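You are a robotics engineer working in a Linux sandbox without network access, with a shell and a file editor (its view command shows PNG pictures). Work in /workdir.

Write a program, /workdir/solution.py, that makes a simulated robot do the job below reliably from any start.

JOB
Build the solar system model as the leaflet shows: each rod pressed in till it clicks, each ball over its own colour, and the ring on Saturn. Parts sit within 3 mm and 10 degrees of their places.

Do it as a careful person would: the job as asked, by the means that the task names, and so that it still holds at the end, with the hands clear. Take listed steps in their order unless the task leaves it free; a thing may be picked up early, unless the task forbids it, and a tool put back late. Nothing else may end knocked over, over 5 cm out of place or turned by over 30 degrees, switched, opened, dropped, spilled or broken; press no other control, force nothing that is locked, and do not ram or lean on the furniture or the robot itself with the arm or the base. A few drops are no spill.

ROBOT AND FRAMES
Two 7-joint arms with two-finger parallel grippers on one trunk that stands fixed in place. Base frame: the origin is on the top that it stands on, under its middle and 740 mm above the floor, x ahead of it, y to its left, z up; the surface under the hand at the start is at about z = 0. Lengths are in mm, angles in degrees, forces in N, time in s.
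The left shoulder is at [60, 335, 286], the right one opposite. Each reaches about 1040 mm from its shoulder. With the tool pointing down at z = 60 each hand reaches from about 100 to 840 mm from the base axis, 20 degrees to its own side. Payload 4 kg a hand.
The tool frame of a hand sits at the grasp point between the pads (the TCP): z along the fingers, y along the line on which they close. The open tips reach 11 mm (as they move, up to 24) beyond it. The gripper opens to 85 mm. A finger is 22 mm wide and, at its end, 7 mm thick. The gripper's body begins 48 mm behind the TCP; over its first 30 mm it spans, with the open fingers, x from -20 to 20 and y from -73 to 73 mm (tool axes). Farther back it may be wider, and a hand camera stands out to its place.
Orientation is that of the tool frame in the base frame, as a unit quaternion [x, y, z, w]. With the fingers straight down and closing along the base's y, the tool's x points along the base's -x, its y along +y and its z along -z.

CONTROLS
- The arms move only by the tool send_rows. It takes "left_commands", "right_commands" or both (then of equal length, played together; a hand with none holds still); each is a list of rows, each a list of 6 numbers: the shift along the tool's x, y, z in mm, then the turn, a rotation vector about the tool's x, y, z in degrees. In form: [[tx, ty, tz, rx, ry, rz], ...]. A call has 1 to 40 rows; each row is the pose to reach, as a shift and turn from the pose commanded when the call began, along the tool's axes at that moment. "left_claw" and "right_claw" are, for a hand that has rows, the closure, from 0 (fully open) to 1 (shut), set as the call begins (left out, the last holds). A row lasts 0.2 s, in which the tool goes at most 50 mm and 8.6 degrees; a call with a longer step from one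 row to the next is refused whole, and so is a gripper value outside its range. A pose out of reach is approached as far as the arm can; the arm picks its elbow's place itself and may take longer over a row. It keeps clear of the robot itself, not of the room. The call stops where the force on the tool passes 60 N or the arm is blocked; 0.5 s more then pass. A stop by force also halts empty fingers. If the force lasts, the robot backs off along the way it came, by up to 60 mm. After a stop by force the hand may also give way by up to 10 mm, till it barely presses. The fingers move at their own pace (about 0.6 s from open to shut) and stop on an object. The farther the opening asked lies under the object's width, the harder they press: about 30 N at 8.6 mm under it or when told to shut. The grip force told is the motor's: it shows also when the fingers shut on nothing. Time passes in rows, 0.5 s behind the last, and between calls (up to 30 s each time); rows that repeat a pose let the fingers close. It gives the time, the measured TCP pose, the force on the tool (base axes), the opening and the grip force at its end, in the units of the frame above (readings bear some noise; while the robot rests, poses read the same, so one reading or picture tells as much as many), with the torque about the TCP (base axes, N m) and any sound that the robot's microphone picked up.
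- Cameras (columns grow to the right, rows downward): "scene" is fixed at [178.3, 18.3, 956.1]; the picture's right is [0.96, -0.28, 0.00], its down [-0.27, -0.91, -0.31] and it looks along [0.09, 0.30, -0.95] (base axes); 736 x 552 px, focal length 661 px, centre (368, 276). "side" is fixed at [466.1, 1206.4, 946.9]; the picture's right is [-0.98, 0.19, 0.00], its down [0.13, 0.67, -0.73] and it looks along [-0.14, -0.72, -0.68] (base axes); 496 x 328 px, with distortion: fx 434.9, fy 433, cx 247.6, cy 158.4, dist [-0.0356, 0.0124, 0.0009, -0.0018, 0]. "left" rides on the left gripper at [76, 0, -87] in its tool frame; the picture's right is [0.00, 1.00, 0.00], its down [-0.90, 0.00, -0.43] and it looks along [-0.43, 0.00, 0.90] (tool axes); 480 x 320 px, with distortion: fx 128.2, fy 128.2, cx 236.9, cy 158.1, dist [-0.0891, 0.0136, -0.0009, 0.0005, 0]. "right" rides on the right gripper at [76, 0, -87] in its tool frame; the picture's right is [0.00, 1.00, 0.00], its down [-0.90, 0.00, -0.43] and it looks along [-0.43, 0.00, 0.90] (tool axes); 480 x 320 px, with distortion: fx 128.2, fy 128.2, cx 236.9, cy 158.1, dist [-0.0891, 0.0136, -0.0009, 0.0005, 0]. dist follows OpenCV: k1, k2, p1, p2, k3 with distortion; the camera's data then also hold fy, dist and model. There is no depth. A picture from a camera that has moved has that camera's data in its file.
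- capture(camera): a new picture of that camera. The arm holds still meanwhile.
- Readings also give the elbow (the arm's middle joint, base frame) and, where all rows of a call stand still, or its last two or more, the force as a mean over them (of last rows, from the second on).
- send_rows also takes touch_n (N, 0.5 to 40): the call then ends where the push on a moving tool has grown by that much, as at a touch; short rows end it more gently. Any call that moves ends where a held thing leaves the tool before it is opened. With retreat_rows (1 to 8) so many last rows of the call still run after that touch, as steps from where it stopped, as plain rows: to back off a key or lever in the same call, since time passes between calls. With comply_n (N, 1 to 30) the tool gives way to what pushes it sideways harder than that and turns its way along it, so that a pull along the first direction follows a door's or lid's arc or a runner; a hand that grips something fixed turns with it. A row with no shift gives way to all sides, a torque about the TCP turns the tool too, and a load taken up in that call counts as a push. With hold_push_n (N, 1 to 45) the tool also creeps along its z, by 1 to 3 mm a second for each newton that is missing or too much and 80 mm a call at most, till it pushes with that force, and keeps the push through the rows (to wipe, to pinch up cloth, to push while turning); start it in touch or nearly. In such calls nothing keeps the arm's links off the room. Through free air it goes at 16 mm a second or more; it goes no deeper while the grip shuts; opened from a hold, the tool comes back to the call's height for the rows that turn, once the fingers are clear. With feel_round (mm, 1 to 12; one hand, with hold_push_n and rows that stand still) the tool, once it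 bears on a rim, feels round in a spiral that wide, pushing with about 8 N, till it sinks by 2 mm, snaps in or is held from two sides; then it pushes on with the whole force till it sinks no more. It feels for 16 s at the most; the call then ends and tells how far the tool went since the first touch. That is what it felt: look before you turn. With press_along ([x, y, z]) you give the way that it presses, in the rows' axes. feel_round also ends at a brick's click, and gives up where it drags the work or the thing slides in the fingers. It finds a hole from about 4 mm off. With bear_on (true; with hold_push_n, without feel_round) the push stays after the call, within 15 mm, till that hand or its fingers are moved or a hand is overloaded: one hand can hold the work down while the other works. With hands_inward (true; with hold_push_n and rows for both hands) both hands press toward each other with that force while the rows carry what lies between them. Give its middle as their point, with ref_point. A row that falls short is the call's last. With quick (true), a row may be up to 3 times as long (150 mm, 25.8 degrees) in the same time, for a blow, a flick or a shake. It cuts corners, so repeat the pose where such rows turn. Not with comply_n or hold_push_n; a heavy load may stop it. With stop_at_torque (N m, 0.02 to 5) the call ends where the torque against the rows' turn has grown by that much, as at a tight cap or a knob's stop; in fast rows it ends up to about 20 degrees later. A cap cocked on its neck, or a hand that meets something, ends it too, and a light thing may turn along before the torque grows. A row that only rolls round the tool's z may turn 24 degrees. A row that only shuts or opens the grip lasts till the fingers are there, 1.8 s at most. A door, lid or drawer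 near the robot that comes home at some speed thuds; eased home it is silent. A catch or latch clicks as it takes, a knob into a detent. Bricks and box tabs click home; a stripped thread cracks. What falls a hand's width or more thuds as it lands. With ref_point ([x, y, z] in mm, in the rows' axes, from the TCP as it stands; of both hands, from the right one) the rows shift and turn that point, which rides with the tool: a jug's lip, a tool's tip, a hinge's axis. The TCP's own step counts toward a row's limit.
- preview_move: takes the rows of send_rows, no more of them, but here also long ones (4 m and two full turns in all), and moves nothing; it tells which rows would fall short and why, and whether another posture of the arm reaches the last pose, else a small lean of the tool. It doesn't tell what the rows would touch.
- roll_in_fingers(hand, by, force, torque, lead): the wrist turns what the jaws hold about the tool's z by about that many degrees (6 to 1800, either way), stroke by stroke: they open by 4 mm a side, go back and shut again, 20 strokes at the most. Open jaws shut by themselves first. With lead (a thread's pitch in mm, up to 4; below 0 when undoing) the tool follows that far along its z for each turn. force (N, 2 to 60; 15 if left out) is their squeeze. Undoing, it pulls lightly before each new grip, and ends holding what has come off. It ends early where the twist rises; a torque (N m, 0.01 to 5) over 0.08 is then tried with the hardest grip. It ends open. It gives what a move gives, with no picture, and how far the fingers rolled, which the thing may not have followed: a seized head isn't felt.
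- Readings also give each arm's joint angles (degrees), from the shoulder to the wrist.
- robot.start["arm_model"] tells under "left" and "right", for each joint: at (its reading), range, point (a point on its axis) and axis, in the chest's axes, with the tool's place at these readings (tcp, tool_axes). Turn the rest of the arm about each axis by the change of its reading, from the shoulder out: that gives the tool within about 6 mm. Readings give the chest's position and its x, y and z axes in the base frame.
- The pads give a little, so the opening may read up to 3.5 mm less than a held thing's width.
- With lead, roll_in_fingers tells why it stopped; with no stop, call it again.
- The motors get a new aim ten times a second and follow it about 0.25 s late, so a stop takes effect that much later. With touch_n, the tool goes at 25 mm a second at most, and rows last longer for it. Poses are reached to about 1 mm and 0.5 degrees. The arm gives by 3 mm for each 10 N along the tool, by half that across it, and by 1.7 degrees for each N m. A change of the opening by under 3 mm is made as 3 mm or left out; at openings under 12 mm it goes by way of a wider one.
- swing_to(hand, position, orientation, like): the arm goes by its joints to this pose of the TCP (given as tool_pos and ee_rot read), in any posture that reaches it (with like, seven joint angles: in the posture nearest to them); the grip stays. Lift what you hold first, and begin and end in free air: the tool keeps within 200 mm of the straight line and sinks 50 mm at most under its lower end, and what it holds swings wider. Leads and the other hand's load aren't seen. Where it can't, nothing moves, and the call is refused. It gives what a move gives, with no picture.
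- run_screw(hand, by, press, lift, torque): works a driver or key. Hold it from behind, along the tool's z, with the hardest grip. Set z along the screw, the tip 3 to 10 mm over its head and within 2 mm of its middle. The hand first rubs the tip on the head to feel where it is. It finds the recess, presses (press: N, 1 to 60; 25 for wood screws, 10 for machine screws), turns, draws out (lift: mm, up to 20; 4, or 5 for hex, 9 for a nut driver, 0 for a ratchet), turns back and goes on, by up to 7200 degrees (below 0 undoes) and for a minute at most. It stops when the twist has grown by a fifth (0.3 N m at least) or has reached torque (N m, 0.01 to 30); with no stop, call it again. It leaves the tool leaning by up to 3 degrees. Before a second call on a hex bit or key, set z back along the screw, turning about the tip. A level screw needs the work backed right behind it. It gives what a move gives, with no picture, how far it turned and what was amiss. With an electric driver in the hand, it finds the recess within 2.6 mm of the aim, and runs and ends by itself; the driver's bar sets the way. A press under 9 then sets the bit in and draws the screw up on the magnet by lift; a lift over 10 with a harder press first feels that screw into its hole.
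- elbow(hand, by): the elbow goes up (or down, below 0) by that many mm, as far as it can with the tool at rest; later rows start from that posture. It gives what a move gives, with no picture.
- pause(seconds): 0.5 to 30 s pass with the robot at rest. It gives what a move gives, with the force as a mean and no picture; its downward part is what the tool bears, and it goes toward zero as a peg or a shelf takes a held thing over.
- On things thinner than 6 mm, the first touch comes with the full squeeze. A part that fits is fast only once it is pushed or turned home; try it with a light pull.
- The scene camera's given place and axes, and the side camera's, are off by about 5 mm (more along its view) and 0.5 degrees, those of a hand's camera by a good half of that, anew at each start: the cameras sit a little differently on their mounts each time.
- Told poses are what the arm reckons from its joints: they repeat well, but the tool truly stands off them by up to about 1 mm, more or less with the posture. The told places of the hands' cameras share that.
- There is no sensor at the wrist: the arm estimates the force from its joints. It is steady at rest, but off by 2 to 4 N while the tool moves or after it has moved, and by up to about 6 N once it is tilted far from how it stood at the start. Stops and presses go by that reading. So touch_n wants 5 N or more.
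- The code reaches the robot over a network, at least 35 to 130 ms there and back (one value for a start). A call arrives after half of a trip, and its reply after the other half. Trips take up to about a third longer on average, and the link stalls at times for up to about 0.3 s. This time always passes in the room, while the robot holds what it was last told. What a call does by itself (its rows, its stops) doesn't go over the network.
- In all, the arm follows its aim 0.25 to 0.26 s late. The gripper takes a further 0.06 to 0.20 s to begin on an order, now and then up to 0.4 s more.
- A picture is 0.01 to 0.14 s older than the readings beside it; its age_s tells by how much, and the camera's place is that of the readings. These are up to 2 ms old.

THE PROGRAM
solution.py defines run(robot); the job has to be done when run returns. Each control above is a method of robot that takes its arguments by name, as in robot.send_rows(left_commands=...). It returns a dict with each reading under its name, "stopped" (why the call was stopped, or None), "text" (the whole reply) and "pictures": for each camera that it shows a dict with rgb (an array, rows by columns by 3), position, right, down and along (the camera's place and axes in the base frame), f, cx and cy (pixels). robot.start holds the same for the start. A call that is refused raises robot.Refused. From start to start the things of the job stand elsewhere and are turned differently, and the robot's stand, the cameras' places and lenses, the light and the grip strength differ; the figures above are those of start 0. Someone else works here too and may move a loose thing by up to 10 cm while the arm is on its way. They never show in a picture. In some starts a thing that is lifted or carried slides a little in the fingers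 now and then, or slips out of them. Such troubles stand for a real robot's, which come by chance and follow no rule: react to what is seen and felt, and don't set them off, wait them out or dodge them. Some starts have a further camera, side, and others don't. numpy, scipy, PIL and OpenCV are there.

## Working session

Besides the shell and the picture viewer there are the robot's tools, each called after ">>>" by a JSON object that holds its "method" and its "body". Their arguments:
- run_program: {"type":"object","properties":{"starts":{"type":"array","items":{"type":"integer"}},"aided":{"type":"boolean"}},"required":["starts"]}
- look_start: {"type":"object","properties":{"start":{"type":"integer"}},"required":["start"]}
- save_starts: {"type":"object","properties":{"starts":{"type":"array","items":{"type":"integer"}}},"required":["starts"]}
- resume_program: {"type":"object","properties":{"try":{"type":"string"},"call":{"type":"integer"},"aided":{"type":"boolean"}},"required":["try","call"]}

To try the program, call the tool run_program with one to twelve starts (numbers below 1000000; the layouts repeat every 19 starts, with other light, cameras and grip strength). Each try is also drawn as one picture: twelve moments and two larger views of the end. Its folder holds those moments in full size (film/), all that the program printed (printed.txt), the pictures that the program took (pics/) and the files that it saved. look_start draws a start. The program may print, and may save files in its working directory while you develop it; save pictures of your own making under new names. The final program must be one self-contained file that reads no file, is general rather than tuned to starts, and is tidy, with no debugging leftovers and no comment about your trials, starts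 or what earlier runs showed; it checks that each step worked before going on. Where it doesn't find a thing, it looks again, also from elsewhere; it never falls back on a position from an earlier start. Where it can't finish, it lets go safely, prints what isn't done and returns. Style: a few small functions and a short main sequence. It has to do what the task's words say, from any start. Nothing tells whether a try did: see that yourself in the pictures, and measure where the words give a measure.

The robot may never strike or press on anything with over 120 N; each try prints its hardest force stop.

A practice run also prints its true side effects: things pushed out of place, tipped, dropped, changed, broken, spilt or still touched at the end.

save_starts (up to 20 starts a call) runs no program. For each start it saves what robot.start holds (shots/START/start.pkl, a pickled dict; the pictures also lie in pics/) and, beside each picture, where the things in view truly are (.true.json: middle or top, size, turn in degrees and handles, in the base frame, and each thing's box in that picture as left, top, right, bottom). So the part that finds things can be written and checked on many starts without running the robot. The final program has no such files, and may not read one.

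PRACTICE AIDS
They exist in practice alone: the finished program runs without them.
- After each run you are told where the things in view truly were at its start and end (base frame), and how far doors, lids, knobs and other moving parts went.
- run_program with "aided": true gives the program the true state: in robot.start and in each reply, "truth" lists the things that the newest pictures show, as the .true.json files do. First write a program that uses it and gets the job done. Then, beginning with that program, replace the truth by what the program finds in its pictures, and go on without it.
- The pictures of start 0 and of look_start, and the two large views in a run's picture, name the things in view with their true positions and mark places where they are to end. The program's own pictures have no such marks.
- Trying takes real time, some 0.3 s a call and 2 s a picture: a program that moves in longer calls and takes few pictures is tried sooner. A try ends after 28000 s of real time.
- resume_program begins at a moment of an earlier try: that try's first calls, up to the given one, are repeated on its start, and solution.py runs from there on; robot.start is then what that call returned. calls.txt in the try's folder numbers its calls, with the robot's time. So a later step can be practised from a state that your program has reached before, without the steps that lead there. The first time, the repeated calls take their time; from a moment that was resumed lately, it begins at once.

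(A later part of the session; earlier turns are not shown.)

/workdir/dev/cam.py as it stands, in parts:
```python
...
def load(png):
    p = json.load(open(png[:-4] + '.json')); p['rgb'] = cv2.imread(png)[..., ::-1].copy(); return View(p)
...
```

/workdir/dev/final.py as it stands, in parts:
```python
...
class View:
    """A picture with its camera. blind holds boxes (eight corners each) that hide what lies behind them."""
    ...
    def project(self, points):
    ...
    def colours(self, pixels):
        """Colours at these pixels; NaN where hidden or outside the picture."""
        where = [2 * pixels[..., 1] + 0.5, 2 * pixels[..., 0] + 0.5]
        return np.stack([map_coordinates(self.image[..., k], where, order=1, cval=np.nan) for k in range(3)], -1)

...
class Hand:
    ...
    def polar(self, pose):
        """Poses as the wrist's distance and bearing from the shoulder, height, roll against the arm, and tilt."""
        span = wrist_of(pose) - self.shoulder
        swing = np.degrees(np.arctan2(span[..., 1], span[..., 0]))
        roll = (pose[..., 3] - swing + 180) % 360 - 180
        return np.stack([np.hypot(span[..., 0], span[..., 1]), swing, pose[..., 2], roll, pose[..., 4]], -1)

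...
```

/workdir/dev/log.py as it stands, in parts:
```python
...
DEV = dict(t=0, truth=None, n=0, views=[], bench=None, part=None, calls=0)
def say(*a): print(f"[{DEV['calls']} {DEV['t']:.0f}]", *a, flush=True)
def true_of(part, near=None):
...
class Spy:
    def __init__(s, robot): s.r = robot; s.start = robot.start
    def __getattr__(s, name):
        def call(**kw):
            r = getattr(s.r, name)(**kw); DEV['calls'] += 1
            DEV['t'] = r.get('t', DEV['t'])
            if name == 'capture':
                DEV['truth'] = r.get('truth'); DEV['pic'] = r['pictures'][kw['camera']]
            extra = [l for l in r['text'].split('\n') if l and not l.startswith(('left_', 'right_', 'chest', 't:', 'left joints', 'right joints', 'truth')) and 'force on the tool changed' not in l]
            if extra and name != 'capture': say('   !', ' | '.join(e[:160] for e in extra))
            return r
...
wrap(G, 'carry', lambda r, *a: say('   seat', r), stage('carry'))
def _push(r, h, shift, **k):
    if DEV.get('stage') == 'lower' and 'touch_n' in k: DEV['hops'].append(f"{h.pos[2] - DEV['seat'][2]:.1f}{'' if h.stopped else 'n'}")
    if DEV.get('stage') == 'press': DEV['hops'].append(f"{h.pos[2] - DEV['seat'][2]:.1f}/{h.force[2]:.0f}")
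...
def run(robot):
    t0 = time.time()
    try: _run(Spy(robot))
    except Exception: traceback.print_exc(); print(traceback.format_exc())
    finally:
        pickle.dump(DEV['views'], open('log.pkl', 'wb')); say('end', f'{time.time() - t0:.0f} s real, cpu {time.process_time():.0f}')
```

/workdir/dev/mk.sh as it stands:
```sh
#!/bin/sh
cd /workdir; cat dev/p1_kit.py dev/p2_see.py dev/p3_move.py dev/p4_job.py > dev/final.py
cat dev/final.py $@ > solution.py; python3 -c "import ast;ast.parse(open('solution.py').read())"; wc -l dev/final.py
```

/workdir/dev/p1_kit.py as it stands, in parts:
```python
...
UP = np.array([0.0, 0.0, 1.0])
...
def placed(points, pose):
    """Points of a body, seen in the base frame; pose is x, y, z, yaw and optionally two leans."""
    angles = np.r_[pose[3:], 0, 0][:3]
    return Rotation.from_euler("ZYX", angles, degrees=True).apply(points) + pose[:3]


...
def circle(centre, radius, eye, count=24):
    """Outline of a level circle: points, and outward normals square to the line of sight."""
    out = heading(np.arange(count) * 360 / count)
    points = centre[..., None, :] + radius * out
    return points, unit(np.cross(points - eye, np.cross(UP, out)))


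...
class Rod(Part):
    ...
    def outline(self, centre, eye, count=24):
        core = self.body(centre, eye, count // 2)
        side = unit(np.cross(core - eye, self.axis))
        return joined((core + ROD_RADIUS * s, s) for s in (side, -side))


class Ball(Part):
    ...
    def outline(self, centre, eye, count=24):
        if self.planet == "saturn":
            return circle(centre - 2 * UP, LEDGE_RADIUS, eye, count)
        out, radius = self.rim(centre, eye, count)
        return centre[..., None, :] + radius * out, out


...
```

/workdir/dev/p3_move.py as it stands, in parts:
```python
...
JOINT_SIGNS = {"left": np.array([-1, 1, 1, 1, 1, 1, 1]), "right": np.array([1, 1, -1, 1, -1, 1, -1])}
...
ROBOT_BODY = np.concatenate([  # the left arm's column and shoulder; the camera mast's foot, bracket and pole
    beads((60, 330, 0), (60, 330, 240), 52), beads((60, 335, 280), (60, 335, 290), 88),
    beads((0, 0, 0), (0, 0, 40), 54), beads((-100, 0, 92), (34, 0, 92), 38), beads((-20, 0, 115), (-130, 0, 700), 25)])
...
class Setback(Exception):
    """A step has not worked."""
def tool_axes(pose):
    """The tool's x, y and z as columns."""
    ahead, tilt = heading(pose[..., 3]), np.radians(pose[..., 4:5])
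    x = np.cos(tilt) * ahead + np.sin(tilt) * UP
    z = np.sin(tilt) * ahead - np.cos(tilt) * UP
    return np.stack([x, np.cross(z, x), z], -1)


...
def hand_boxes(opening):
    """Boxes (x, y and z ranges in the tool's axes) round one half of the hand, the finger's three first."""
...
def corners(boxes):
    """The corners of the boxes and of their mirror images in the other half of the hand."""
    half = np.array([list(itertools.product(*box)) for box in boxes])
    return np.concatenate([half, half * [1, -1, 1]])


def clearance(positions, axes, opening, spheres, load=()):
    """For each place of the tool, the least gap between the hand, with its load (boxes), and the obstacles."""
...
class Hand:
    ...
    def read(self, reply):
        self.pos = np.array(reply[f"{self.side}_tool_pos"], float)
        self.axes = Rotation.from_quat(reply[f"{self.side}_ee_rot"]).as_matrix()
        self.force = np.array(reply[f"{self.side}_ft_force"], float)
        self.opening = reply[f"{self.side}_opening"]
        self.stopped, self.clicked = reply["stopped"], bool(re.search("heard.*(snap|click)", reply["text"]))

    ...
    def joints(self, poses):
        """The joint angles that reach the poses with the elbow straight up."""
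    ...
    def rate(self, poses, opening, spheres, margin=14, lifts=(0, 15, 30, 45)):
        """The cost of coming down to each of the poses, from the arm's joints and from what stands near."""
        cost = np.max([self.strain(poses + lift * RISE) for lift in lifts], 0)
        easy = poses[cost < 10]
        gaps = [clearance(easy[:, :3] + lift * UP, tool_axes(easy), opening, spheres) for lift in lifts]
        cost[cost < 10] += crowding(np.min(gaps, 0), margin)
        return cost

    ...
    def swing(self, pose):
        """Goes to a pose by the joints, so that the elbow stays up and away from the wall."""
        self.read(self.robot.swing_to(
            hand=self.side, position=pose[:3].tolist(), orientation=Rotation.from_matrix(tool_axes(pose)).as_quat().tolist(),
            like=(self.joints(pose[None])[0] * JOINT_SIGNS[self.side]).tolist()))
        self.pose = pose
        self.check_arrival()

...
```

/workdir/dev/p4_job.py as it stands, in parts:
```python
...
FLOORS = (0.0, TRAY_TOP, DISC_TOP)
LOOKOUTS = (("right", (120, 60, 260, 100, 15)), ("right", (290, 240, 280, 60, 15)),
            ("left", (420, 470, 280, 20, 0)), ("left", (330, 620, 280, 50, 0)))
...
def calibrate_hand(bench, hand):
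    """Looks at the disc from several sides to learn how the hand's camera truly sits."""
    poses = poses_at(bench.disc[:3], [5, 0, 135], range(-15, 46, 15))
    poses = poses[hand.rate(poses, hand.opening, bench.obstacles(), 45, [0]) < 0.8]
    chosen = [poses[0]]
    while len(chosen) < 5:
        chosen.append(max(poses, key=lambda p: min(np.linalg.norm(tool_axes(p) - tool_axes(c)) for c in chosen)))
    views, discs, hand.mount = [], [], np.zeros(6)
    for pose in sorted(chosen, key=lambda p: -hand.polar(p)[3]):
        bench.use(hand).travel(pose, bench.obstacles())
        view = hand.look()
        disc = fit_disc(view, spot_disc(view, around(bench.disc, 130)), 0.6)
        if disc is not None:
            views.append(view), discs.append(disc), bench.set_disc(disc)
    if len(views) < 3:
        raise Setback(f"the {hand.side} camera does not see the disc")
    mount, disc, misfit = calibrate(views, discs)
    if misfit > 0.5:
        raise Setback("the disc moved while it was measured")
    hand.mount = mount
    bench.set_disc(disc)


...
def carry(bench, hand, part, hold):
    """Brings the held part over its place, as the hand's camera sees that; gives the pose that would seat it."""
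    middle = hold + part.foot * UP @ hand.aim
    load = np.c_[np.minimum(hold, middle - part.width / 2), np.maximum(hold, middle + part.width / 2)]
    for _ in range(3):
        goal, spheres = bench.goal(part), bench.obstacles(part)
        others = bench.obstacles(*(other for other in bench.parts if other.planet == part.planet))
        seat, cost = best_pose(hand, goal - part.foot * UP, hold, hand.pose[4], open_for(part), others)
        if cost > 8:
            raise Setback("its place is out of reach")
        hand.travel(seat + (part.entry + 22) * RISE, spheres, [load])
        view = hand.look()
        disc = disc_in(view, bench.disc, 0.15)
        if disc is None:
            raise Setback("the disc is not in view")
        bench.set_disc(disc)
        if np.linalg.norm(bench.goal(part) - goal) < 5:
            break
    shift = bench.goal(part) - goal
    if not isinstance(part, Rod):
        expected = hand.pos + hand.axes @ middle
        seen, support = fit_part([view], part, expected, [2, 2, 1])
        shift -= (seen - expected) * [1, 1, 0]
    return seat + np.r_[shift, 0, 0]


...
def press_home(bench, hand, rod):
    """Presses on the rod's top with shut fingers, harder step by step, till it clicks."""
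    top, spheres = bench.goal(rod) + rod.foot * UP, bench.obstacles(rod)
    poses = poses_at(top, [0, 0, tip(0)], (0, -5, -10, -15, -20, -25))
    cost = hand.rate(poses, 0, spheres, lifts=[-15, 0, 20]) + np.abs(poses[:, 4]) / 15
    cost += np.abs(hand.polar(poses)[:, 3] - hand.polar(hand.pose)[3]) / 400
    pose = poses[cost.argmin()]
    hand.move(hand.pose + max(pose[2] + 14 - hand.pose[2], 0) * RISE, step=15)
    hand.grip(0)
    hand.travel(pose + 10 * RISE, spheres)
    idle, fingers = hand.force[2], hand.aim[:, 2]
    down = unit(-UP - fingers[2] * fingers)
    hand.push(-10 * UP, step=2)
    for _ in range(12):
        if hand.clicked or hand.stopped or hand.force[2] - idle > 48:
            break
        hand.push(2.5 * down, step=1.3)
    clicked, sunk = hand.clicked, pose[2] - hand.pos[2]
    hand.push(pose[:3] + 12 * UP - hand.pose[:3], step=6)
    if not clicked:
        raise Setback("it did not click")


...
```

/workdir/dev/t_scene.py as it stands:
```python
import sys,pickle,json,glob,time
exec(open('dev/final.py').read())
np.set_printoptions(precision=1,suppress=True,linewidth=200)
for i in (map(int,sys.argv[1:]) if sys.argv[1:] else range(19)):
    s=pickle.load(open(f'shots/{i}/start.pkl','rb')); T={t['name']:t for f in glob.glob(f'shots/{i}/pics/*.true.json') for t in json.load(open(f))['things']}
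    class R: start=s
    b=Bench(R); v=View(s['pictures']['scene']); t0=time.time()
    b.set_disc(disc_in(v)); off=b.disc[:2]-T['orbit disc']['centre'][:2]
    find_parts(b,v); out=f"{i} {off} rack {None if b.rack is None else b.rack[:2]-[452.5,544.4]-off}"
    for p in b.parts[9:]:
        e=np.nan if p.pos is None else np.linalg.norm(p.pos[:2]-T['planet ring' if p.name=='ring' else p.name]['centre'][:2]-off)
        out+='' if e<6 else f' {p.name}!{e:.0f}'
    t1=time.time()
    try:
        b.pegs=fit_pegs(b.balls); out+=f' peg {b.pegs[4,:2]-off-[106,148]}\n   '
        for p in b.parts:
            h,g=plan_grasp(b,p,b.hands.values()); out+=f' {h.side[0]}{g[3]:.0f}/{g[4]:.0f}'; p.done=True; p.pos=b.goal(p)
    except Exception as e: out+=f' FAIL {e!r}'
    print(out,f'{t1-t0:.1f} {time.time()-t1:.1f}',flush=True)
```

```bash
cd /workdir && python3 - <<'E'
s=open('dev/p3_move.py').read()
old=s[s.index("        self.read(self.robot.swing_to("):s.index("        self.pose = pose\n")]
s=s.replace(old,'''        orientation, posture = Rotation.from_matrix(tool_axes(pose)).as_quat(), self.joints(pose[None])[0]
        try:
            self.read(self.robot.swing_to(hand=self.side, position=pose[:3].tolist(), orientation=orientation.tolist(),
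                                          like=(posture * JOINT_SIGNS[self.side]).tolist()))
        except self.robot.Refused as refusal:
            raise Setback(f"the {self.side} arm cannot swing there ({refusal})") from refusal
''')
s=s.replace('''        easy = poses[cost < 10]
        gaps = [clearance(easy[:, :3] + lift * UP, tool_axes(easy), opening, spheres) for lift in lifts]
''','''        easy = poses[cost < 10]
        gaps = [clearance(easy[:, :3] + lift * UP, tool_axes(easy), opening, spheres) for lift in lifts]
''')
open('dev/p3_move.py','w').write(s)
s=open('dev/p4_job.py').read()
s=s.replace("sorted(chosen, key=lambda p: -hand.polar(p)[3])","sorted(chosen, key=lambda p: hand.joints(p[None])[0, 6])")
s=s.replace("range(-15, 46, 15)","range(-20, 41, 10)")
s=s.replace("middle = hold + part.foot * UP @ hand.aim","middle = hold + part.foot * UP @ hand.axes")
s=s.replace("    cost += np.abs(hand.polar(poses)[:, 3] - hand.polar(hand.pose)[3]) / 400\n","    cost += np.linalg.norm(tool_axes(poses) - hand.axes, axis=(1, 2)) / 5\n")
s=s.replace("hand.force[2], hand.aim[:, 2]","hand.force[2], hand.axes[:, 2]")
s=s.replace('''LOOKOUTS = (("right", (120, 60, 260, 100, 15)), ("right", (290, 240, 280, 60, 15)),''','''LOOKOUTS = (("right", (140, 80, 260, 100, 10)), ("right", (290, 240, 280, 60, 15)),''')
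open('dev/p4_job.py','w').write(s)
s=open('dev/log.py').read()
s=s.replace("s.r = robot; s.start = robot.start","s.r = robot; s.start = robot.start; s.Refused = robot.Refused")
s=s.replace("'left joints', 'right joints', 'truth'","'left joints', 'right joints', 'truth', 'stops so far'")
s=s.replace("except Exception: traceback.print_exc(); print(traceback.format_exc())","except Exception: print(traceback.format_exc())")
# keep the printed text short: the details go to a file
s=s.replace('''def say(*a): print(f"[{DEV['calls']} {DEV['t']:.0f}]", *a, flush=True)''','''_out = open('trace.txt', 'w')
def say(*a): print(f"[{DEV['calls']} {DEV['t']:.0f}]", *a, flush=True, file=_out)
_print = print
def print(*a, **k):
    _print(*a, **k)
    if 'file' not in k: say('PRINT', *a)''')
s=s.replace("say('end', ","print('end', ")
open('dev/log.py','w').write(s)
E
dev/mk.sh dev/log.py; python3 dev/t_scene.py 0 1 10 14
```

```text
834 dev/final.py
0 [11.7  2.3] rack [ 0.8 -1.7] peg [0.6 0.7]
    l82/-14 l82/-14 l75/-14 l0/0 l8/0 l338/0 l15/0 l22/0 l22/0 r150/35 r30/25 r135/40 r30/25 r150/30 r120/30 r180/30 r180/30 r165/35 l8/8 11.9 2.5
1 [-12.7  -7.8] rack [-2.3  0.9] peg [ 2.7 -1. ]
    l82/-7 l165/-20 l75/-14 l0/0 l8/0 l82/-7 l15/0 l22/0 l22/0 r158/35 r165/30 r120/35 r202/25 r165/30 r135/30 r225/18 r180/30 r345/30 l8/8 9.6 2.4
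10 [-11.6  -3. ] rack [-3.4  1.1] saturn ball!6 peg [ 4. -4.]
    l82/-14 l82/-14 l75/-14 l0/0 l82/-7 l82/-7 l15/0 l22/0 l22/0 r158/35 r158/30 r142/35 r0/10 r165/30 r172/30 r218/25 r180/30 r165/35 l15/8 11.0 2.3
14 [ 3.1 -0. ] rack [-0.6  0.6] peg [1.7 1.9]
    l82/-7 l82/-7 l82/-7 l0/0 l8/0 l338/0 l15/0 l22/0 l22/0 r158/35 r158/30 r120/30 r30/25 r142/25 r180/30 r180/35 r180/30 r165/35 l8/8 8.7 2.1
```

>>> {"method": "run_program", "body": {"starts": [0], "aided": true}}

```text
start 0: the program ran to its end; ended at 103 s after 31 calls; force stops 0; side effects: none; picture: runs/012_start0/film.png
truly, at the start (base frame, mm): orbit disc middle [341.0, 312.0, 12.0], turned -143.0 degrees; sun ball middle [217.0, 139.0, 39.0], turned -135.0 degrees; mercury ball middle [109.0, 181.0, 23.0], turned -119.0 degrees; venus ball middle [19.0, 153.0, 25.0], turned -133.0 degrees; earth ball middle [166.0, 88.0, 26.0], turned -135.0 degrees; mars ball middle [97.0, 259.0, 24.0], turned -144.0 degrees; jupiter ball middle [115.0, 37.0, 35.0], turned -135.0 degrees; saturn ball middle [55.0, 98.0, 30.0], turned -135.0 degrees; uranus ball middle [157.0, 199.0, 28.0], turned -135.0 degrees; neptune ball middle [46.0, 209.0, 28.0], turned -135.0 degrees; planet ring middle [562.0, 435.0, 17.0], turned 135.0 degrees; long rod middle [460.0, 467.0, 57.0], turned 135.0 degrees; medium rod middle [417.0, 509.0, 46.0], turned 135.0 degrees; medium rod middle [453.0, 544.0, 46.0], turned 135.0 degrees; medium rod middle [488.0, 580.0, 46.0], turned 135.0 degrees; short rod middle [375.0, 552.0, 35.0], turned 135.0 degrees
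truly, at the end (base frame, mm): orbit disc middle [341.0, 312.0, 12.0], turned -143.0 degrees; sun ball middle [217.0, 139.0, 39.0], turned -135.0 degrees; mercury ball middle [109.0, 181.0, 23.0], turned -119.0 degrees; venus ball middle [19.0, 153.0, 25.0], turned -133.0 degrees; earth ball middle [166.0, 88.0, 26.0], turned -135.0 degrees; mars ball middle [97.0, 259.0, 24.0], turned -144.0 degrees; jupiter ball middle [115.0, 37.0, 35.0], turned -135.0 degrees; saturn ball middle [55.0, 98.0, 30.0], turned -135.0 degrees; uranus ball middle [157.0, 199.0, 28.0], turned -135.0 degrees; neptune ball middle [46.0, 209.0, 28.0], turned -135.0 degrees; planet ring middle [562.0, 435.0, 17.0], turned 135.0 degrees; long rod middle [460.0, 467.0, 57.0], turned 135.0 degrees; medium rod middle [417.0, 509.0, 46.0], turned 135.0 degrees; medium rod middle [453.0, 544.0, 46.0], turned 135.0 degrees; medium rod middle [488.0, 580.0, 46.0], turned 135.0 degrees; short rod middle [375.0, 552.0, 35.0], turned 135.0 degrees
Traceback (most recent call last):
  File "solution.py", line 907, in run
    try: _run(Spy(robot))
         ~~~~^^^^^^^^^^^^
  File "solution.py", line 830, in run
    install(bench, part)
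    ~~~~~~~^^^^^^^^^^^^^
  File "solution.py", line 871, in g
    r = f(*a, **k); after(r, *a, **k); return r
  File "solution.py", line 809, in install
    hand, hold = take(bench, part)
                 ~~~~^^^^^^^^^^^^^
  File "solution.py", line 871, in g
    r = f(*a, **k); after(r, *a, **k); return r
  File "solution.py", line 728, in take
    measure(bench, hand, part, grasp)
    ~~~~~~~^^^^^^^^^^^^^^^^^^^^^^^^^^
  File "solution.py", line 871, in g
    r = f(*a, **k); after(r, *a, **k); return r
  File "solution.py", line 714, in measure
    hand.travel(poses[cost.argmin()], spheres)
    ~~~~~~~~~~~^^^^^^^^^^^^^^^^^^^^^^^^^^^^^^^
  File "solution.py", line 528, in travel
    self.move(start)
    ~~~~~~~~~^^^^^^^
  File "solution.py", line 502, in move
    self.push(point[:3] - self.pose[:3], step)
    ~~~~~~~~~^^^^^^^^^^^^^^^^^^^^^^^^^^^^^^^^^
  File "solution.py", line 871, in g
    r = f(*a, **k); after(r, *a, **k); return r
                    ~~~~~^^^^^^^^^^^^
TypeError: _push() takes 3 positional arguments but 4 were given

end 85 s real, cpu 17
```

```bash
cd /workdir && sed -i 's/def _push(r, h, shift, \*\*k)/def _push(r, h, shift, *a, **k)/' dev/log.py && dev/mk.sh dev/log.py; wc -l dev/p?_*.py; cat runs/012_start0/trace.txt | head
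```

```text
834 dev/final.py
  152 dev/p1_kit.py
  206 dev/p2_see.py
  180 dev/p3_move.py
  296 dev/p4_job.py
  834 total
[14 57] calib [0.5, -0.59, -3.98, 0.27, -0.37, -0.12] [340.7 311.7  24.  216.8] 0.07 5
[25 90] calib [-1.73, 0.71, 7.14, 0.12, -0.45, 0.16] [340.9 312.2  24.  216.8] 0.06 5
[27 97] aligned [-10.8   5.1  -1.7] {'bla': None, 'nep': [0.0, -1.0], 'ura': [1.0, -1.0], 'mar': [-1.0, 1.0], 'ear': [0.0, 0.0], 'ven': [1.0, -2.0], 'mer': [1.0, 1.0], 'sat': [-1.0, 0.0], 'jup': [-1.0, -1.0], 'sun': [1.0, 1.0], 'rin': [-1.0, 2.0]}
[27 97] == white rod of neptune
[31 103] PRINT Traceback (most recent call last):
  File "solution.py", line 907, in run
    try: _run(Spy(robot))
         ~~~~^^^^^^^^^^^^
  File "solution.py", line 830, in run
    install(bench, part)
```

>>> {"method": "run_program", "body": {"starts": [0], "aided": true}}

```text
start 0: the program ran to its end; ended at 775 s after 476 calls; force stops 0; side effects: none; picture: runs/013_start0/film.png
truly, at the start (base frame, mm): orbit disc middle [341.0, 312.0, 12.0], turned -143.0 degrees; sun ball middle [217.0, 139.0, 39.0], turned -135.0 degrees; mercury ball middle [109.0, 181.0, 23.0], turned -119.0 degrees; venus ball middle [19.0, 153.0, 25.0], turned -133.0 degrees; earth ball middle [166.0, 88.0, 26.0], turned -135.0 degrees; mars ball middle [97.0, 259.0, 24.0], turned -144.0 degrees; jupiter ball middle [115.0, 37.0, 35.0], turned -135.0 degrees; saturn ball middle [55.0, 98.0, 30.0], turned -135.0 degrees; uranus ball middle [157.0, 199.0, 28.0], turned -135.0 degrees; neptune ball middle [46.0, 209.0, 28.0], turned -135.0 degrees; planet ring middle [562.0, 435.0, 17.0], turned 135.0 degrees; long rod middle [460.0, 467.0, 57.0], turned 135.0 degrees; medium rod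 middle [417.0, 509.0, 46.0], turned 135.0 degrees; medium rod middle [453.0, 544.0, 46.0], turned 135.0 degrees; medium rod middle [488.0, 580.0, 46.0], turned 135.0 degrees; short rod middle [375.0, 552.0, 35.0], turned 135.0 degrees
truly, at the end (base frame, mm): orbit disc middle [341.0, 312.0, 12.0], turned -143.0 degrees; sun ball middle [217.0, 139.0, 39.0], turned -135.0 degrees; mercury ball middle [326.0, 368.0, 87.0], turned -156.0 degrees; venus ball middle [310.0, 255.0, 86.0], turned 167.0 degrees; earth ball middle [413.0, 314.0, 86.0], turned -105.0 degrees; mars ball middle [261.0, 314.0, 64.0], turned -167.0 degrees; jupiter ball middle [115.0, 37.0, 35.0], turned -135.0 degrees; saturn ball middle [55.0, 98.0, 30.0], turned -135.0 degrees; uranus ball middle [256.0, 372.0, 64.0], turned 150.0 degrees; neptune ball middle [247.0, 252.0, 64.0], turned -120.0 degrees; planet ring middle [562.0, 435.0, 17.0], turned 135.0 degrees; long rod middle [394.0, 392.0, 60.0], turned 128.0 degrees; medium rod middle [413.0, 314.0, 49.0], turned 135.0 degrees; medium rod middle [310.0, 255.0, 49.0], turned 37.0 degrees; medium rod middle [326.0, 368.0, 49.0], turned 60.0 degrees; short rod middle [247.0, 251.0, 38.0], turned 38.0 degrees
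Not done: saturn ball: the right hand did not get there (out of reach)
end 710 s real, cpu 33
```

```bash
cd /workdir && cut -c1-190 runs/013_start0/trace.txt
```

```text
[14 58] calib [1.06, -1.0, -4.0, 0.33, -0.22, -0.28] [340.8 311.7  24.  216.6] 0.09 5
[25 90] calib [-1.93, 0.4, 7.07, 0.19, -0.5, 0.32] [340.8 312.2  24.  217. ] 0.10 5
[27 97] aligned [-10.9   5.1  -1.7] {'bla': None, 'nep': [0.0, -1.0], 'ura': [1.0, -1.0], 'mar': [-1.0, 1.0], 'ear': [0.0, 0.0], 'ven': [1.0, -2.0], 'mer': [1.0, 1.0], 'sat': [-1.0, 0.0], 'j
[27 97] == white rod of neptune
[37 109]    fit 3v score 0.36 sup 0.78 [375.1 551.5  35. ] moved [ 0.8 -0.4  0. ] true (array([-0.1,  0.5, -0. ]), 0)
[43 119]    took left [375.7 553.9  85.4  75.  -14. ] open 7.9
[46 124]    disc [-0.2 -0.5 -0.3 -0.3]
[46 124]    seat [248.7 250.2  58.4 337.5 -14. ]
[48 129]    hops 1.1
[55 138]    ! heard: snap
[56 139]    press [337.5 -10. ] 13.6/-0 0.7/3 0.3/11 -0.7/14 11.3/-0
[56 139] == white rod of uranus
[68 153]    fit 3v score 0.51 sup 0.81 [409.8 587.1  35. ] moved [ 0.1 -0.3  0. ] true None
[74 163]    took left [410.4 589.5  85.4  75.  -14. ] open 7.9
[78 168]    disc [ 0.  -0.3  0.4 -0. ]
[78 168]    seat [258.2 371.9  58.7   7.5 -14. ]
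[80 173]    hops 1.4
[87 183]    ! heard: snap
[88 184]    press [  7.5 -10. ] 13.6/-2 0.9/3 0.5/10 -0.9/15 11.1/-2
[88 184] == white rod of mars
[98 195]    fit 3v score 0.48 sup 0.92 [445.4 622.1  35. ] moved [ 0.4 -0.6  0. ] true None
[104 204]    took left [446.  624.5  85.4  75.  -14. ] open 7.9
[108 210]    disc [-0.  0.  0. -0.]
[108 210]    seat [262.9 312.4  58.1 337.5 -14. ]
[110 215]    hops 1.5
[117 224]    ! heard: snap
[118 225]    press [345. -10.] 13.6/-0 0.9/5 0.5/10 -0.6/16 12.0/-0
[118 225] == grey rod of earth
[131 239]    fit 3v score 0.60 sup 0.99 [417.2 509.   46. ] moved [ 0.5 -0.6 -0. ] true (array([-0.2,  0. ,  0. ]), 0)
[138 250]    took left [417.2 509.  100.6   0.    0. ] open 7.9
[141 254]    disc [ 0.6  0.5  0.1 -0.1]
[141 254]    seat [413.4 313.8  73.4   0.    0. ]
[149 266]    hops 12.8 13.7 1.2
[158 278]    ! heard: snap
[159 279]    press [0. 0.] 13.8/-2 0.9/5 0.6/9 0.5/13 0.3/19 -0.7/22 11.7/-2
[159 279] == grey rod of venus
[172 293]    fit 3v score 0.67 sup 0.99 [452.6 544.1  46. ] moved [0.5 0.7 0. ] true (array([ 0.4, -0.1, -0. ]), 0)
[179 303]    took left [452.8 545.4 100.6  82.5  -7. ] open 7.9
[183 309]    disc [-0.6 -0.3 -0.4  0.1]
[183 309]    seat [310.5 254.2  73.5 345.   -7. ]
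[185 314]    hops 1.4
[192 324]    ! heard: snap
[193 325]    press [345.   0.] 14.3/-2 1.1/5 0.7/11 -0.7/13 12.3/-1
[193 325] == grey rod of mercury
[205 339]    fit 3v score 0.74 sup 0.99 [488.1 579.7  46. ] moved [ 0.7 -0.6 -0. ] true (array([-0.1,  0.3,  0. ]), 0)
[212 349]    took left [488.2 580.9 100.6  82.5  -7. ] open 7.9
[216 355]    disc [ 0.  -0.1  0.1  0. ]
[216 355]    seat [327.4 367.8  73.7   7.5  -7. ]
[218 360]    hops 1.2
[227 372]    ! heard: snap
[228 373]    press [7.5 0. ] 14.0/0 0.9/5 0.6/10 0.3/17 0.0/21 -0.8/24 11.6/-0
[228 373] == black rod of saturn
[240 385]    fit 3v score 0.49 sup 0.94 [459.5 466.6  57. ] moved [0.4 1.  0. ] true (array([ 0.5,  0.4, -0. ]), 0)
[246 395]    took left [459.5 466.6 115.6  15.    0. ] open 7.9
[249 398]    disc [ 0.1  0.1 -0.1 -0.1]
[249 398]    seat [393.4 391.7  88.3   7.5   0. ]
[251 403]    hops 1.1
[259 413]    ! heard: snap
[260 414]    press [7.5 0. ] 14.1/-2 1.0/4 0.7/7 0.4/12 -0.5/17 12.4/-2
[260 414] == black rod of jupiter
[272 430]    fit 3v score 0.36 sup 0.99 [495.1 502.2  57. ] moved [-0.9 -0.3 -0. ] true None
[278 440]    took left [495.1 502.2 115.6  22.5   0. ] open 7.9
[281 444]    disc [ 0.2  0.5 -0.5  0. ]
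[281 444]    seat [388.3 238.   89.  345.    0. ]
[283 448]    hops 1.6
[291 459]    ! heard: snap
[292 460]    press [345.   0.] 13.9/-1 0.8/4 0.7/8 0.5/12 -0.7/18 12.1/-1
[292 460] == black rod of sun
[304 474]    fit 3v score 0.38 sup 1.00 [530.2 537.3  57. ] moved [-1.1 -0.5 -0. ] true None
[310 484]    took left [530.2 537.3 115.6  22.5   0. ] open 7.9
[313 488]    disc [ 0.  -0.5 -0.   0. ]
[313 488]    seat [341.2 311.6  88.1 352.5   0. ]
[315 493]    hops 1.2
[323 503]    ! heard: snap
[324 504]    press [352.5   0. ] 14.5/-2 0.8/4 0.7/8 0.4/15 -0.6/19 12.0/1
[324 504] == neptune ball
[333 521]    fit 2v score 0.91 sup 1.00 [ 45.6 209.2  27.3] moved [ 1.1 -1.7 -0.1] true (array([ 0.4, -0.2,  0.7]), 0)
[338 530]    took right [ 49.  207.3  68.8 150.   35. ] open 32.0
[340 533]    disc [-0.3  1.1  0.7  0.4]
[340 533]    fit 1v score 0.91 sup 0.77 [247.  251.1 104.3] moved [0.3 0.1 0.1] true (array([ 0. , -0.1,  0.7]), 0)
[340 533]    seat [250.3 250.5  75.7 165.   35. ]
[342 538]    hops -0.7n
[344 542] == uranus ball
[352 558]    fit 2v score 0.95 sup 0.99 [156.9 199.5  28. ] moved [0.8 0.1 0.1] true (array([ 0.1, -0.5,  0. ]), 0)
[359 578]    took right [159.6 198.4  69.2 157.5  30. ] open 33.5
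[363 586]    disc [ 0.6 -0.2  0.5 -0. ]
[363 586]    fit 1v score 0.95 sup 0.92 [255.6 373.1 104.7] moved [0.1 0.6 0.1] true (array([ 0.4, -1.1,  0.3]), 0)
[363 586]    seat [255.5 368.8  75.4  82.5  30. ]
[365 592]    hops -0.5n
[367 595] == mars ball
[374 609]    fit 3v score 0.89 sup 0.99 [ 97.3 259.6  23.6] moved [ 0.3 -0.3  0.1] true (array([-0.3, -0.6,  0.4]), 0)
[379 617]    took right [101.2 252.9  68.9 120.   40. ] open 25.6
[382 621]    disc [-0.2  0.1  0.7 -0.2]
[382 621]    fit 1v score 0.89 sup 0.95 [261.6 313.5 100.5] moved [ 0.4 -0.1 -0.1] true (array([ 0.4, -0.5,  0.5]), 0)
[382 621]    seat [261.6 306.3  79.2  97.5  40. ]
[384 626]    hops -0.2
[386 630] == earth ball
[398 649]    fit 3v score 0.78 sup 0.96 [166.3  88.8  25.7] moved [ 1.7  0.4 -0.1] true (array([-0.3, -0.8,  0.3]), 0)
[405 659]    took right [164.   87.8  69.2  22.5  18. ] open 29.5
[409 666]    disc [ 0.  -0.7  0.4  0.2]
[409 666]    fit 1v score 0.78 sup 0.81 [413.4 315.1 124.1] moved [ 0.3 -0.4 -0.4] true (array([-0.4, -0.1,  0.9]), 0)
[409 666]    seat [411.1 312.9  99.8  52.5  18. ]
[411 671]    hops -0.2n
[413 675] == venus ball
[424 691]    fit 3v score 0.48 sup 0.83 [ 19.1 153.7  24.5] moved [ 0.5  0.7 -0.1] true (array([-0.1, -0.7,  0.5]), 0)
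[431 701]    took right [ 23.5 151.1  69.4 150.   30. ] open 27.4
[435 707]    disc [-0.1  0.5  0.6 -0. ]
[435 707]    fit 1v score 0.48 sup 0.95 [310.9 255.3 123.7] moved [ 0.3  0.4 -0. ] true (array([-0.9, -0.3,  0.3]), 0)
[435 707]    seat [310.  249.7 100.1  90.   30. ]
[437 712]    hops -0.0n
[439 716] == mercury ball
[449 726]    fit 3v score 0.71 sup 0.99 [109.  181.2  22.4] moved [-1.  -1.2  0. ] true (array([-0. , -0.2,  0.6]), 0)
[456 736]    took right [112.3 175.5  69.8 120.   30. ] open 23.8
[459 743]    disc [ 0.5 -0.3  1.4  0.1]
[459 743]    fit 1v score 0.71 sup 0.77 [325.8 369.2 122. ] moved [-0.   0.7  0.5] true (array([ 0.2, -1.2, -0. ]), 0)
[459 743]    seat [325.4 360.6 103.3  82.5  30. ]
[461 748]    hops -0.5n
[463 751] == saturn ball
[471 766]    fit 2v score 0.43 sup 0.62 [56.5 97.2 17. ] moved [-1.   0.3  0.1] true (array([-1.5,  0.8, 13. ]), 0)
[476 775] PRINT Not done: saturn ball: the right hand did not get there (out of reach)
[476 775] PRINT end 710 s real, cpu 33
```

View /workdir/runs/013_start0/film.png

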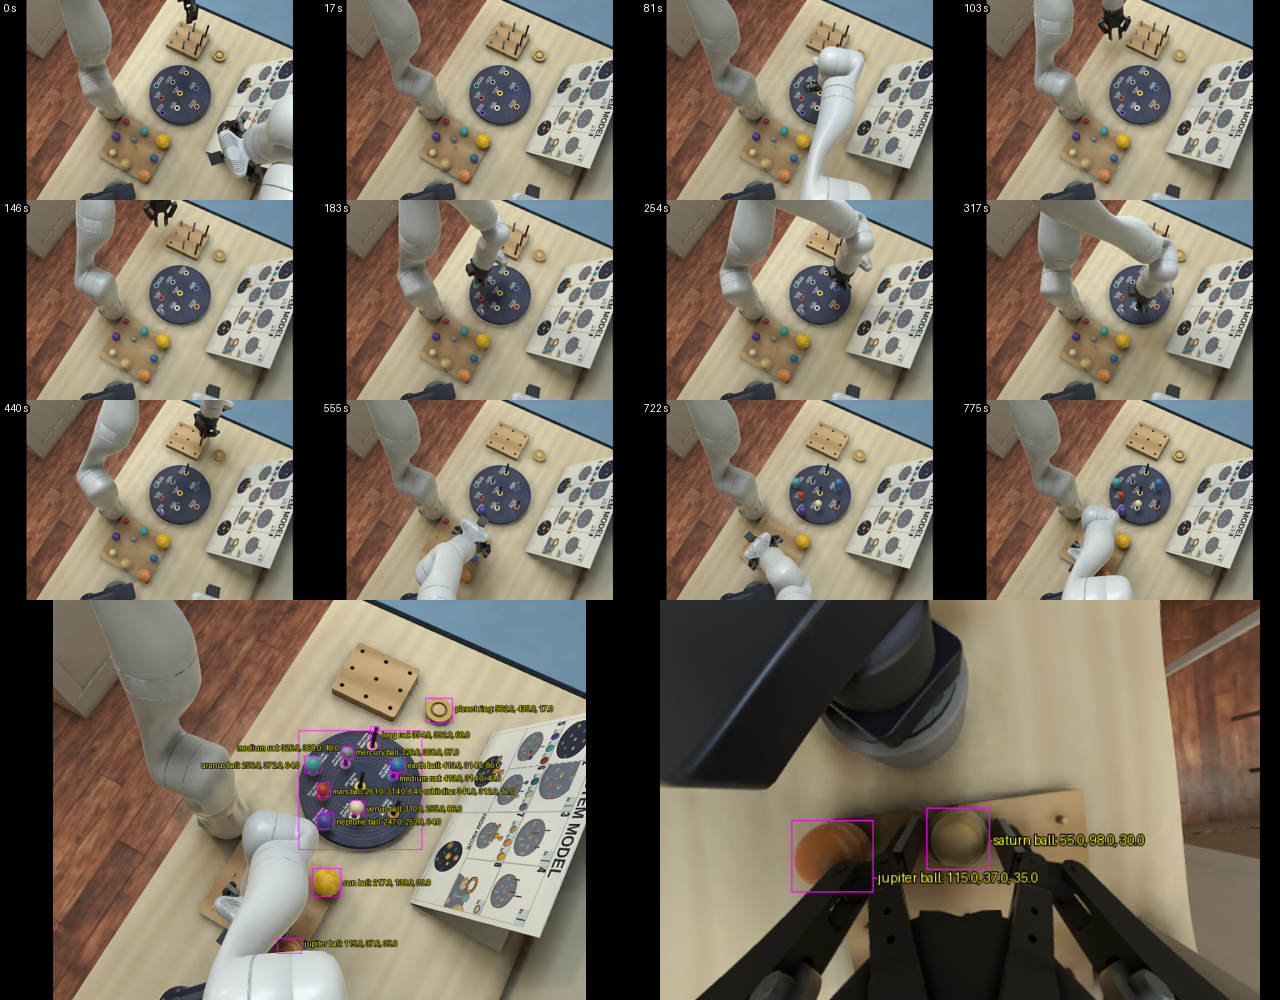

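```bash
cd /workdir && cat > dev/lib.py <<'E'
import sys,pickle,json,glob,time,os
exec(''.join(open(f'/workdir/dev/{f}.py').read() for f in ('p1_kit','p2_see','p3_move','p4_job')))
np.set_printoptions(precision=1,suppress=True,linewidth=200)
def log(run): return pickle.load(open(glob.glob(f'/workdir/runs/{run:03d}_*/log.pkl')[0],'rb'))
def mk(l,blind=True):
    return View(l['pic'],l['mount'],l['pos']+corners(hand_boxes(l['opening'])[:5])@l['R'].T if blind else ())
def truth(l,name): return [t for t in l['truth'] or [] if t['name']==name]
def crop(l,centre,half=30,scale=7,pts=(),text=''):
    v=mk(l,False); c=np.int32(v.project(np.array(centre,float))); im=np.array(l['pic']['rgb'])[...,:3]
    im=cv2.copyMakeBorder(im,300,300,300,300,cv2.BORDER_CONSTANT); x,y=np.clip(c,-200,600)+300
    im=cv2.resize(im[y-half:y+half,x-half:x+half],None,fx=scale,fy=scale,interpolation=cv2.INTER_CUBIC)
    for P,col in zip(pts,[(255,0,0),(0,255,0),(0,128,255)]):
        for u in (v.project(P)-c+half+.5)*scale: cv2.circle(im,tuple(np.int32(u).tolist()),1,col,-1)
    cv2.putText(im,text or str(l['call']),(3,14),0,.5,(255,0,255),1)
    return im
def sheet(ims,cols,path='/workdir/tmp/m1.png'):
    ims=list(ims); ims+=[np.zeros_like(ims[0])]*(-len(ims)%cols)
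    cv2.imwrite(path,np.vstack([np.hstack(ims[i:i+cols]) for i in range(0,len(ims),cols)])[...,::-1])
E
python3 - <<'E'
exec(open('dev/lib.py').read())
L=log(13); S=Ball('saturn'); c=np.array([55,98,29.]); ims=[]
for l in L:
    if l['hand']=='right' and l['stage']=='measure':
        v=mk(l); px=v.project(c)
        if np.isfinite(v.colours(px[None])).all() and abs(px[0]-240)<170:
            print(l['call'],l['part'],l['pos'],v.eye)
            ims.append(crop(l,c,26,6,[S.outline(c,v.eye,16)[0]]))
sheet(ims[-15:],5)
E
tail -8 runs/013_start0/calls.txt
```

```text
418 venus ball [ -2.3 109.  144.4] [-23.4 118.9 252.2]
468 saturn ball [ 86.7  58.9 142.1] [ 61.8  37.6 247.4]
471 saturn ball [56.6 98.9 82.7] [ 31.7  77.8 188.1]
469 764.9 s swing_to
470 766.0 s send_rows
471 766.2 s capture
472 767.9 s send_rows
473 769.0 s swing_to
474 770.2 s send_rows
475 772.9 s send_rows
476 774.6 s send_rows
```

View /workdir/tmp/m1.png

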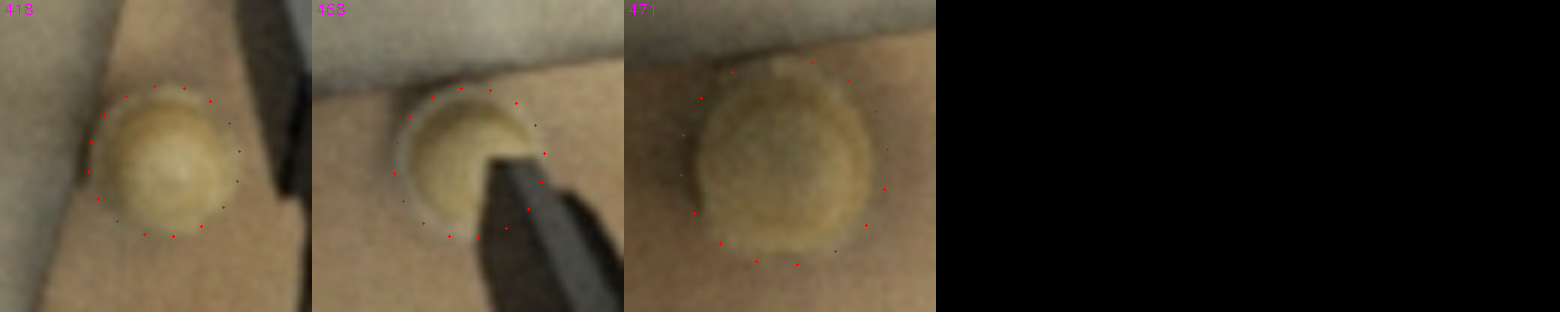

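```bash
cd /workdir && ls runs/013_start0/film runs/007_start0/film; python3 - <<'E'
exec(open('dev/lib.py').read())
ims=[]
f=cv2.imread('runs/013_start0/film.png')[...,::-1]; ims.append(cv2.resize(f[790:890,910:1010],(400,400),interpolation=cv2.INTER_CUBIC))
C=pickle.load(open('runs/007_start0/log.pkl','rb')); mR=np.array([-1.8,.5,7.1,.15,-.47,.2]); mL=np.array([.8,-.7,-4,.3,-.3,-.1])
for i,c,m,h in ((3,[55,98,29],mR,25),(4,[55,98,29],mR,30),(7,[55,98,147],mR,30),(8,[298,243,188],mL,20)):
    l=dict(C[i],mount=m,call=i); ims.append(cv2.resize(crop(l,c,h,8),(400,400)))
for i in (3,8,12,14,17):
    s=pickle.load(open(f'shots/{i}/start.pkl','rb'))
    for cam in ('side',):
        T=[t for t in json.load(open(f'shots/{i}/pics/000_{cam}.true.json'))['things'] if 'saturn' in t['name']]
        if T:
            b=T[0]['box']; x,y=(b[0]+b[2])//2,(b[1]+b[3])//2
            ims.append(cv2.resize(np.array(s['pictures'][cam]['rgb'])[y-16:y+16,x-16:x+16,:3],(400,400),interpolation=cv2.INTER_CUBIC))
ims=[np.uint8(np.clip((im-im.mean())*1.8+128,0,255)) for im in ims]
sheet(ims,5)
E
```

```text
runs/007_start0/film:
00_127s.png
01_136s.png
02_145s.png
03_154s.png
04_162s.png
05_172s.png
06_191s.png
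07_202s.png
08_214s.png
09_226s.png
10_241s.png
11_241s.png

runs/013_start0/film:
00_0s.png
01_17s.png
02_81s.png
03_103s.png
04_146s.png
05_183s.png
06_254s.png
07_317s.png
08_440s.png
09_555s.png
10_722s.png
11_775s.png
```

View /workdir/tmp/m1.png

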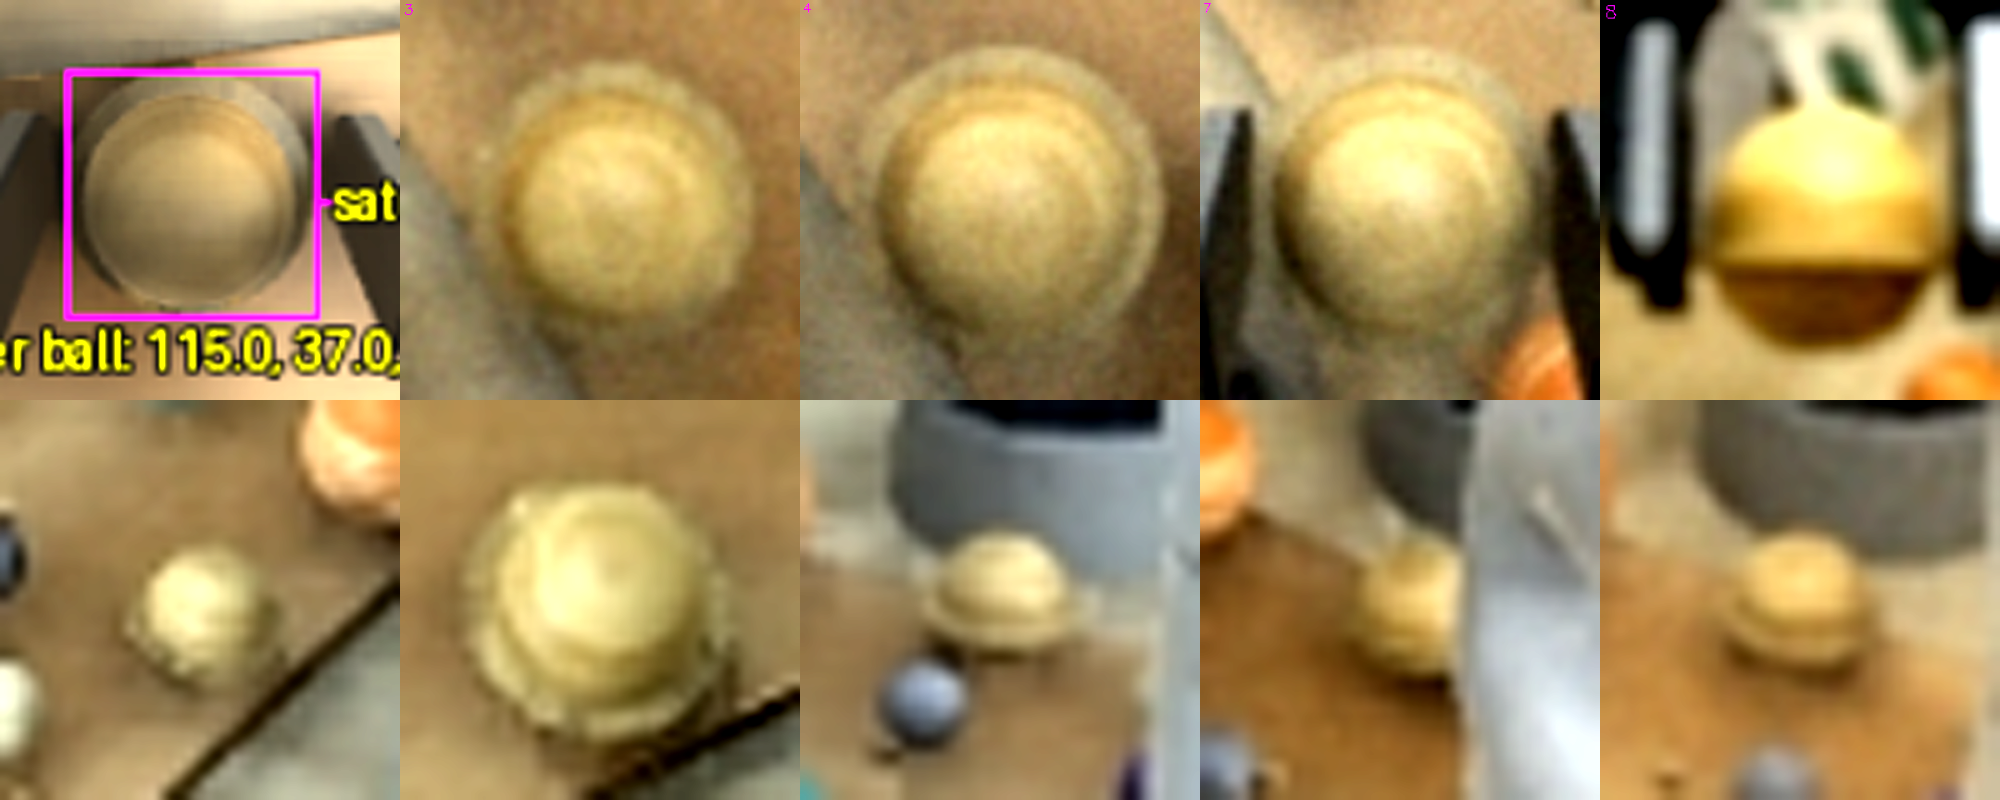

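```bash
cd /workdir && python3 - <<'E'
exec(open('dev/lib.py').read())
L=log(13)
def ortho(l,c,yaw,hx,hy,z,mm=.5):
    v=mk(l,False); X,Y=np.meshgrid(np.arange(-hx,hx,mm),np.arange(hy,-hy,-mm))
    P=placed(np.c_[X.ravel(),Y.ravel(),0*X.ravel()],[*c,z,yaw]).reshape(*X.shape,3)
    im=np.uint8(np.nan_to_num(v.colours(v.project(P))))
    for k in range(-200,201,20):
        x=int((k+hx)/mm); y=int((hy-k)/mm)
        cv2.line(im,(x,0),(x,8),(255,0,0)); cv2.putText(im,str(k),(x-10,20),0,.3,(255,0,0)); cv2.line(im,(0,y),(8,y),(255,0,0)); cv2.putText(im,str(k),(10,y+3),0,.3,(255,0,0))
    return im
by={l['call']:l for l in L}
print([(l['call'],l['part'],l['stage']) for l in L if l['call']>385 or 295<l['call']<312])
r=[l for l in L if l['part']=='mercury ball' and l['stage']=='measure']
k=[l for l in L if l['part']=='black rod of sun' and l['stage']=='measure']
k0=[l for l in L if l['part']=='black rod of saturn' and l['stage']=='measure']
ims=[ortho(r[0],(106,148),135,160,160,12),ortho([l for l in L if l['part']=='earth ball'][0],(106,148),135,160,160,12),ortho(k0[0],(452.5,544.4),-45,160,160,24)]
sheet(ims,3)
l=by[471]
for z in (82,45,38,34,30,25):
    p=np.array([57.5,98.5,z,225,18]); print(z,[clearance(p[None,:3],tool_axes(p[None]),58,s[None])[0].round() for s in ROBOT_BODY[ROBOT_BODY[:,1]<100][:12]])
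print(np.degrees(np.arctan2(l['R'][0,1],-l['R'][1,1])),np.degrees(np.arcsin(l['R'][2,0])))
E
cat > solution.py <<'E'
import numpy as np
def run(robot):
    s=robot.start
    print([l for l in s['text'].split('\n') if not l.startswith(('left','chest'))])
    r=robot.preview_move(right_commands=[[-3*k*.31,0,3*k*.95,0,0,0] for k in range(1,6)]); print(r['text'][:900])
    robot.capture(camera='side'); robot.capture(camera='right')
E
```

```text
[(297, 'black rod of sun', 'measure'), (301, 'black rod of sun', 'measure'), (304, 'black rod of sun', 'measure'), (391, 'earth ball', 'measure'), (395, 'earth ball', 'measure'), (398, 'earth ball', 'measure'), (409, 'earth ball', 'carry'), (418, 'venus ball', 'measure'), (421, 'venus ball', 'measure'), (424, 'venus ball', 'measure'), (435, 'venus ball', 'carry'), (444, 'mercury ball', 'measure'), (446, 'mercury ball', 'measure'), (449, 'mercury ball', 'measure'), (459, 'mercury ball', 'carry'), (468, 'saturn ball', 'measure'), (471, 'saturn ball', 'measure')]
82 [np.float64(61.0), np.float64(51.0), np.float64(44.0), np.float64(82.0), np.float64(82.0), np.float64(82.0), np.float64(73.0), np.float64(64.0), np.float64(51.0), np.float64(38.0), np.float64(62.0), np.float64(51.0)]
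45 [np.float64(44.0), np.float64(40.0), np.float64(40.0), np.float64(45.0), np.float64(45.0), np.float64(45.0), np.float64(45.0), np.float64(34.0), np.float64(27.0), np.float64(28.0), np.float64(37.0), np.float64(33.0)]
38 [np.float64(38.0), np.float64(38.0), np.float64(38.0), np.float64(38.0), np.float64(38.0), np.float64(38.0), np.float64(38.0), np.float64(29.0), np.float64(22.0), np.float64(22.0), np.float64(34.0), np.float64(32.0)]
34 [np.float64(34.0), np.float64(34.0), np.float64(34.0), np.float64(34.0), np.float64(34.0), np.float64(34.0), np.float64(34.0), np.float64(26.0), np.float64(19.0), np.float64(19.0), np.float64(33.0), np.float64(31.0)]
30 [np.float64(30.0), np.float64(30.0), np.float64(30.0), np.float64(30.0), np.float64(30.0), np.float64(30.0), np.float64(30.0), np.float64(23.0), np.float64(16.0), np.float64(17.0), np.float64(30.0), np.float64(30.0)]
25 [np.float64(25.0), np.float64(25.0), np.float64(25.0), np.float64(25.0), np.float64(25.0), np.float64(25.0), np.float64(25.0), np.float64(20.0), np.float64(12.0), np.float64(13.0), np.float64(25.0), np.float64(25.0)]
-142.4819200846686 24.900876327874037
```

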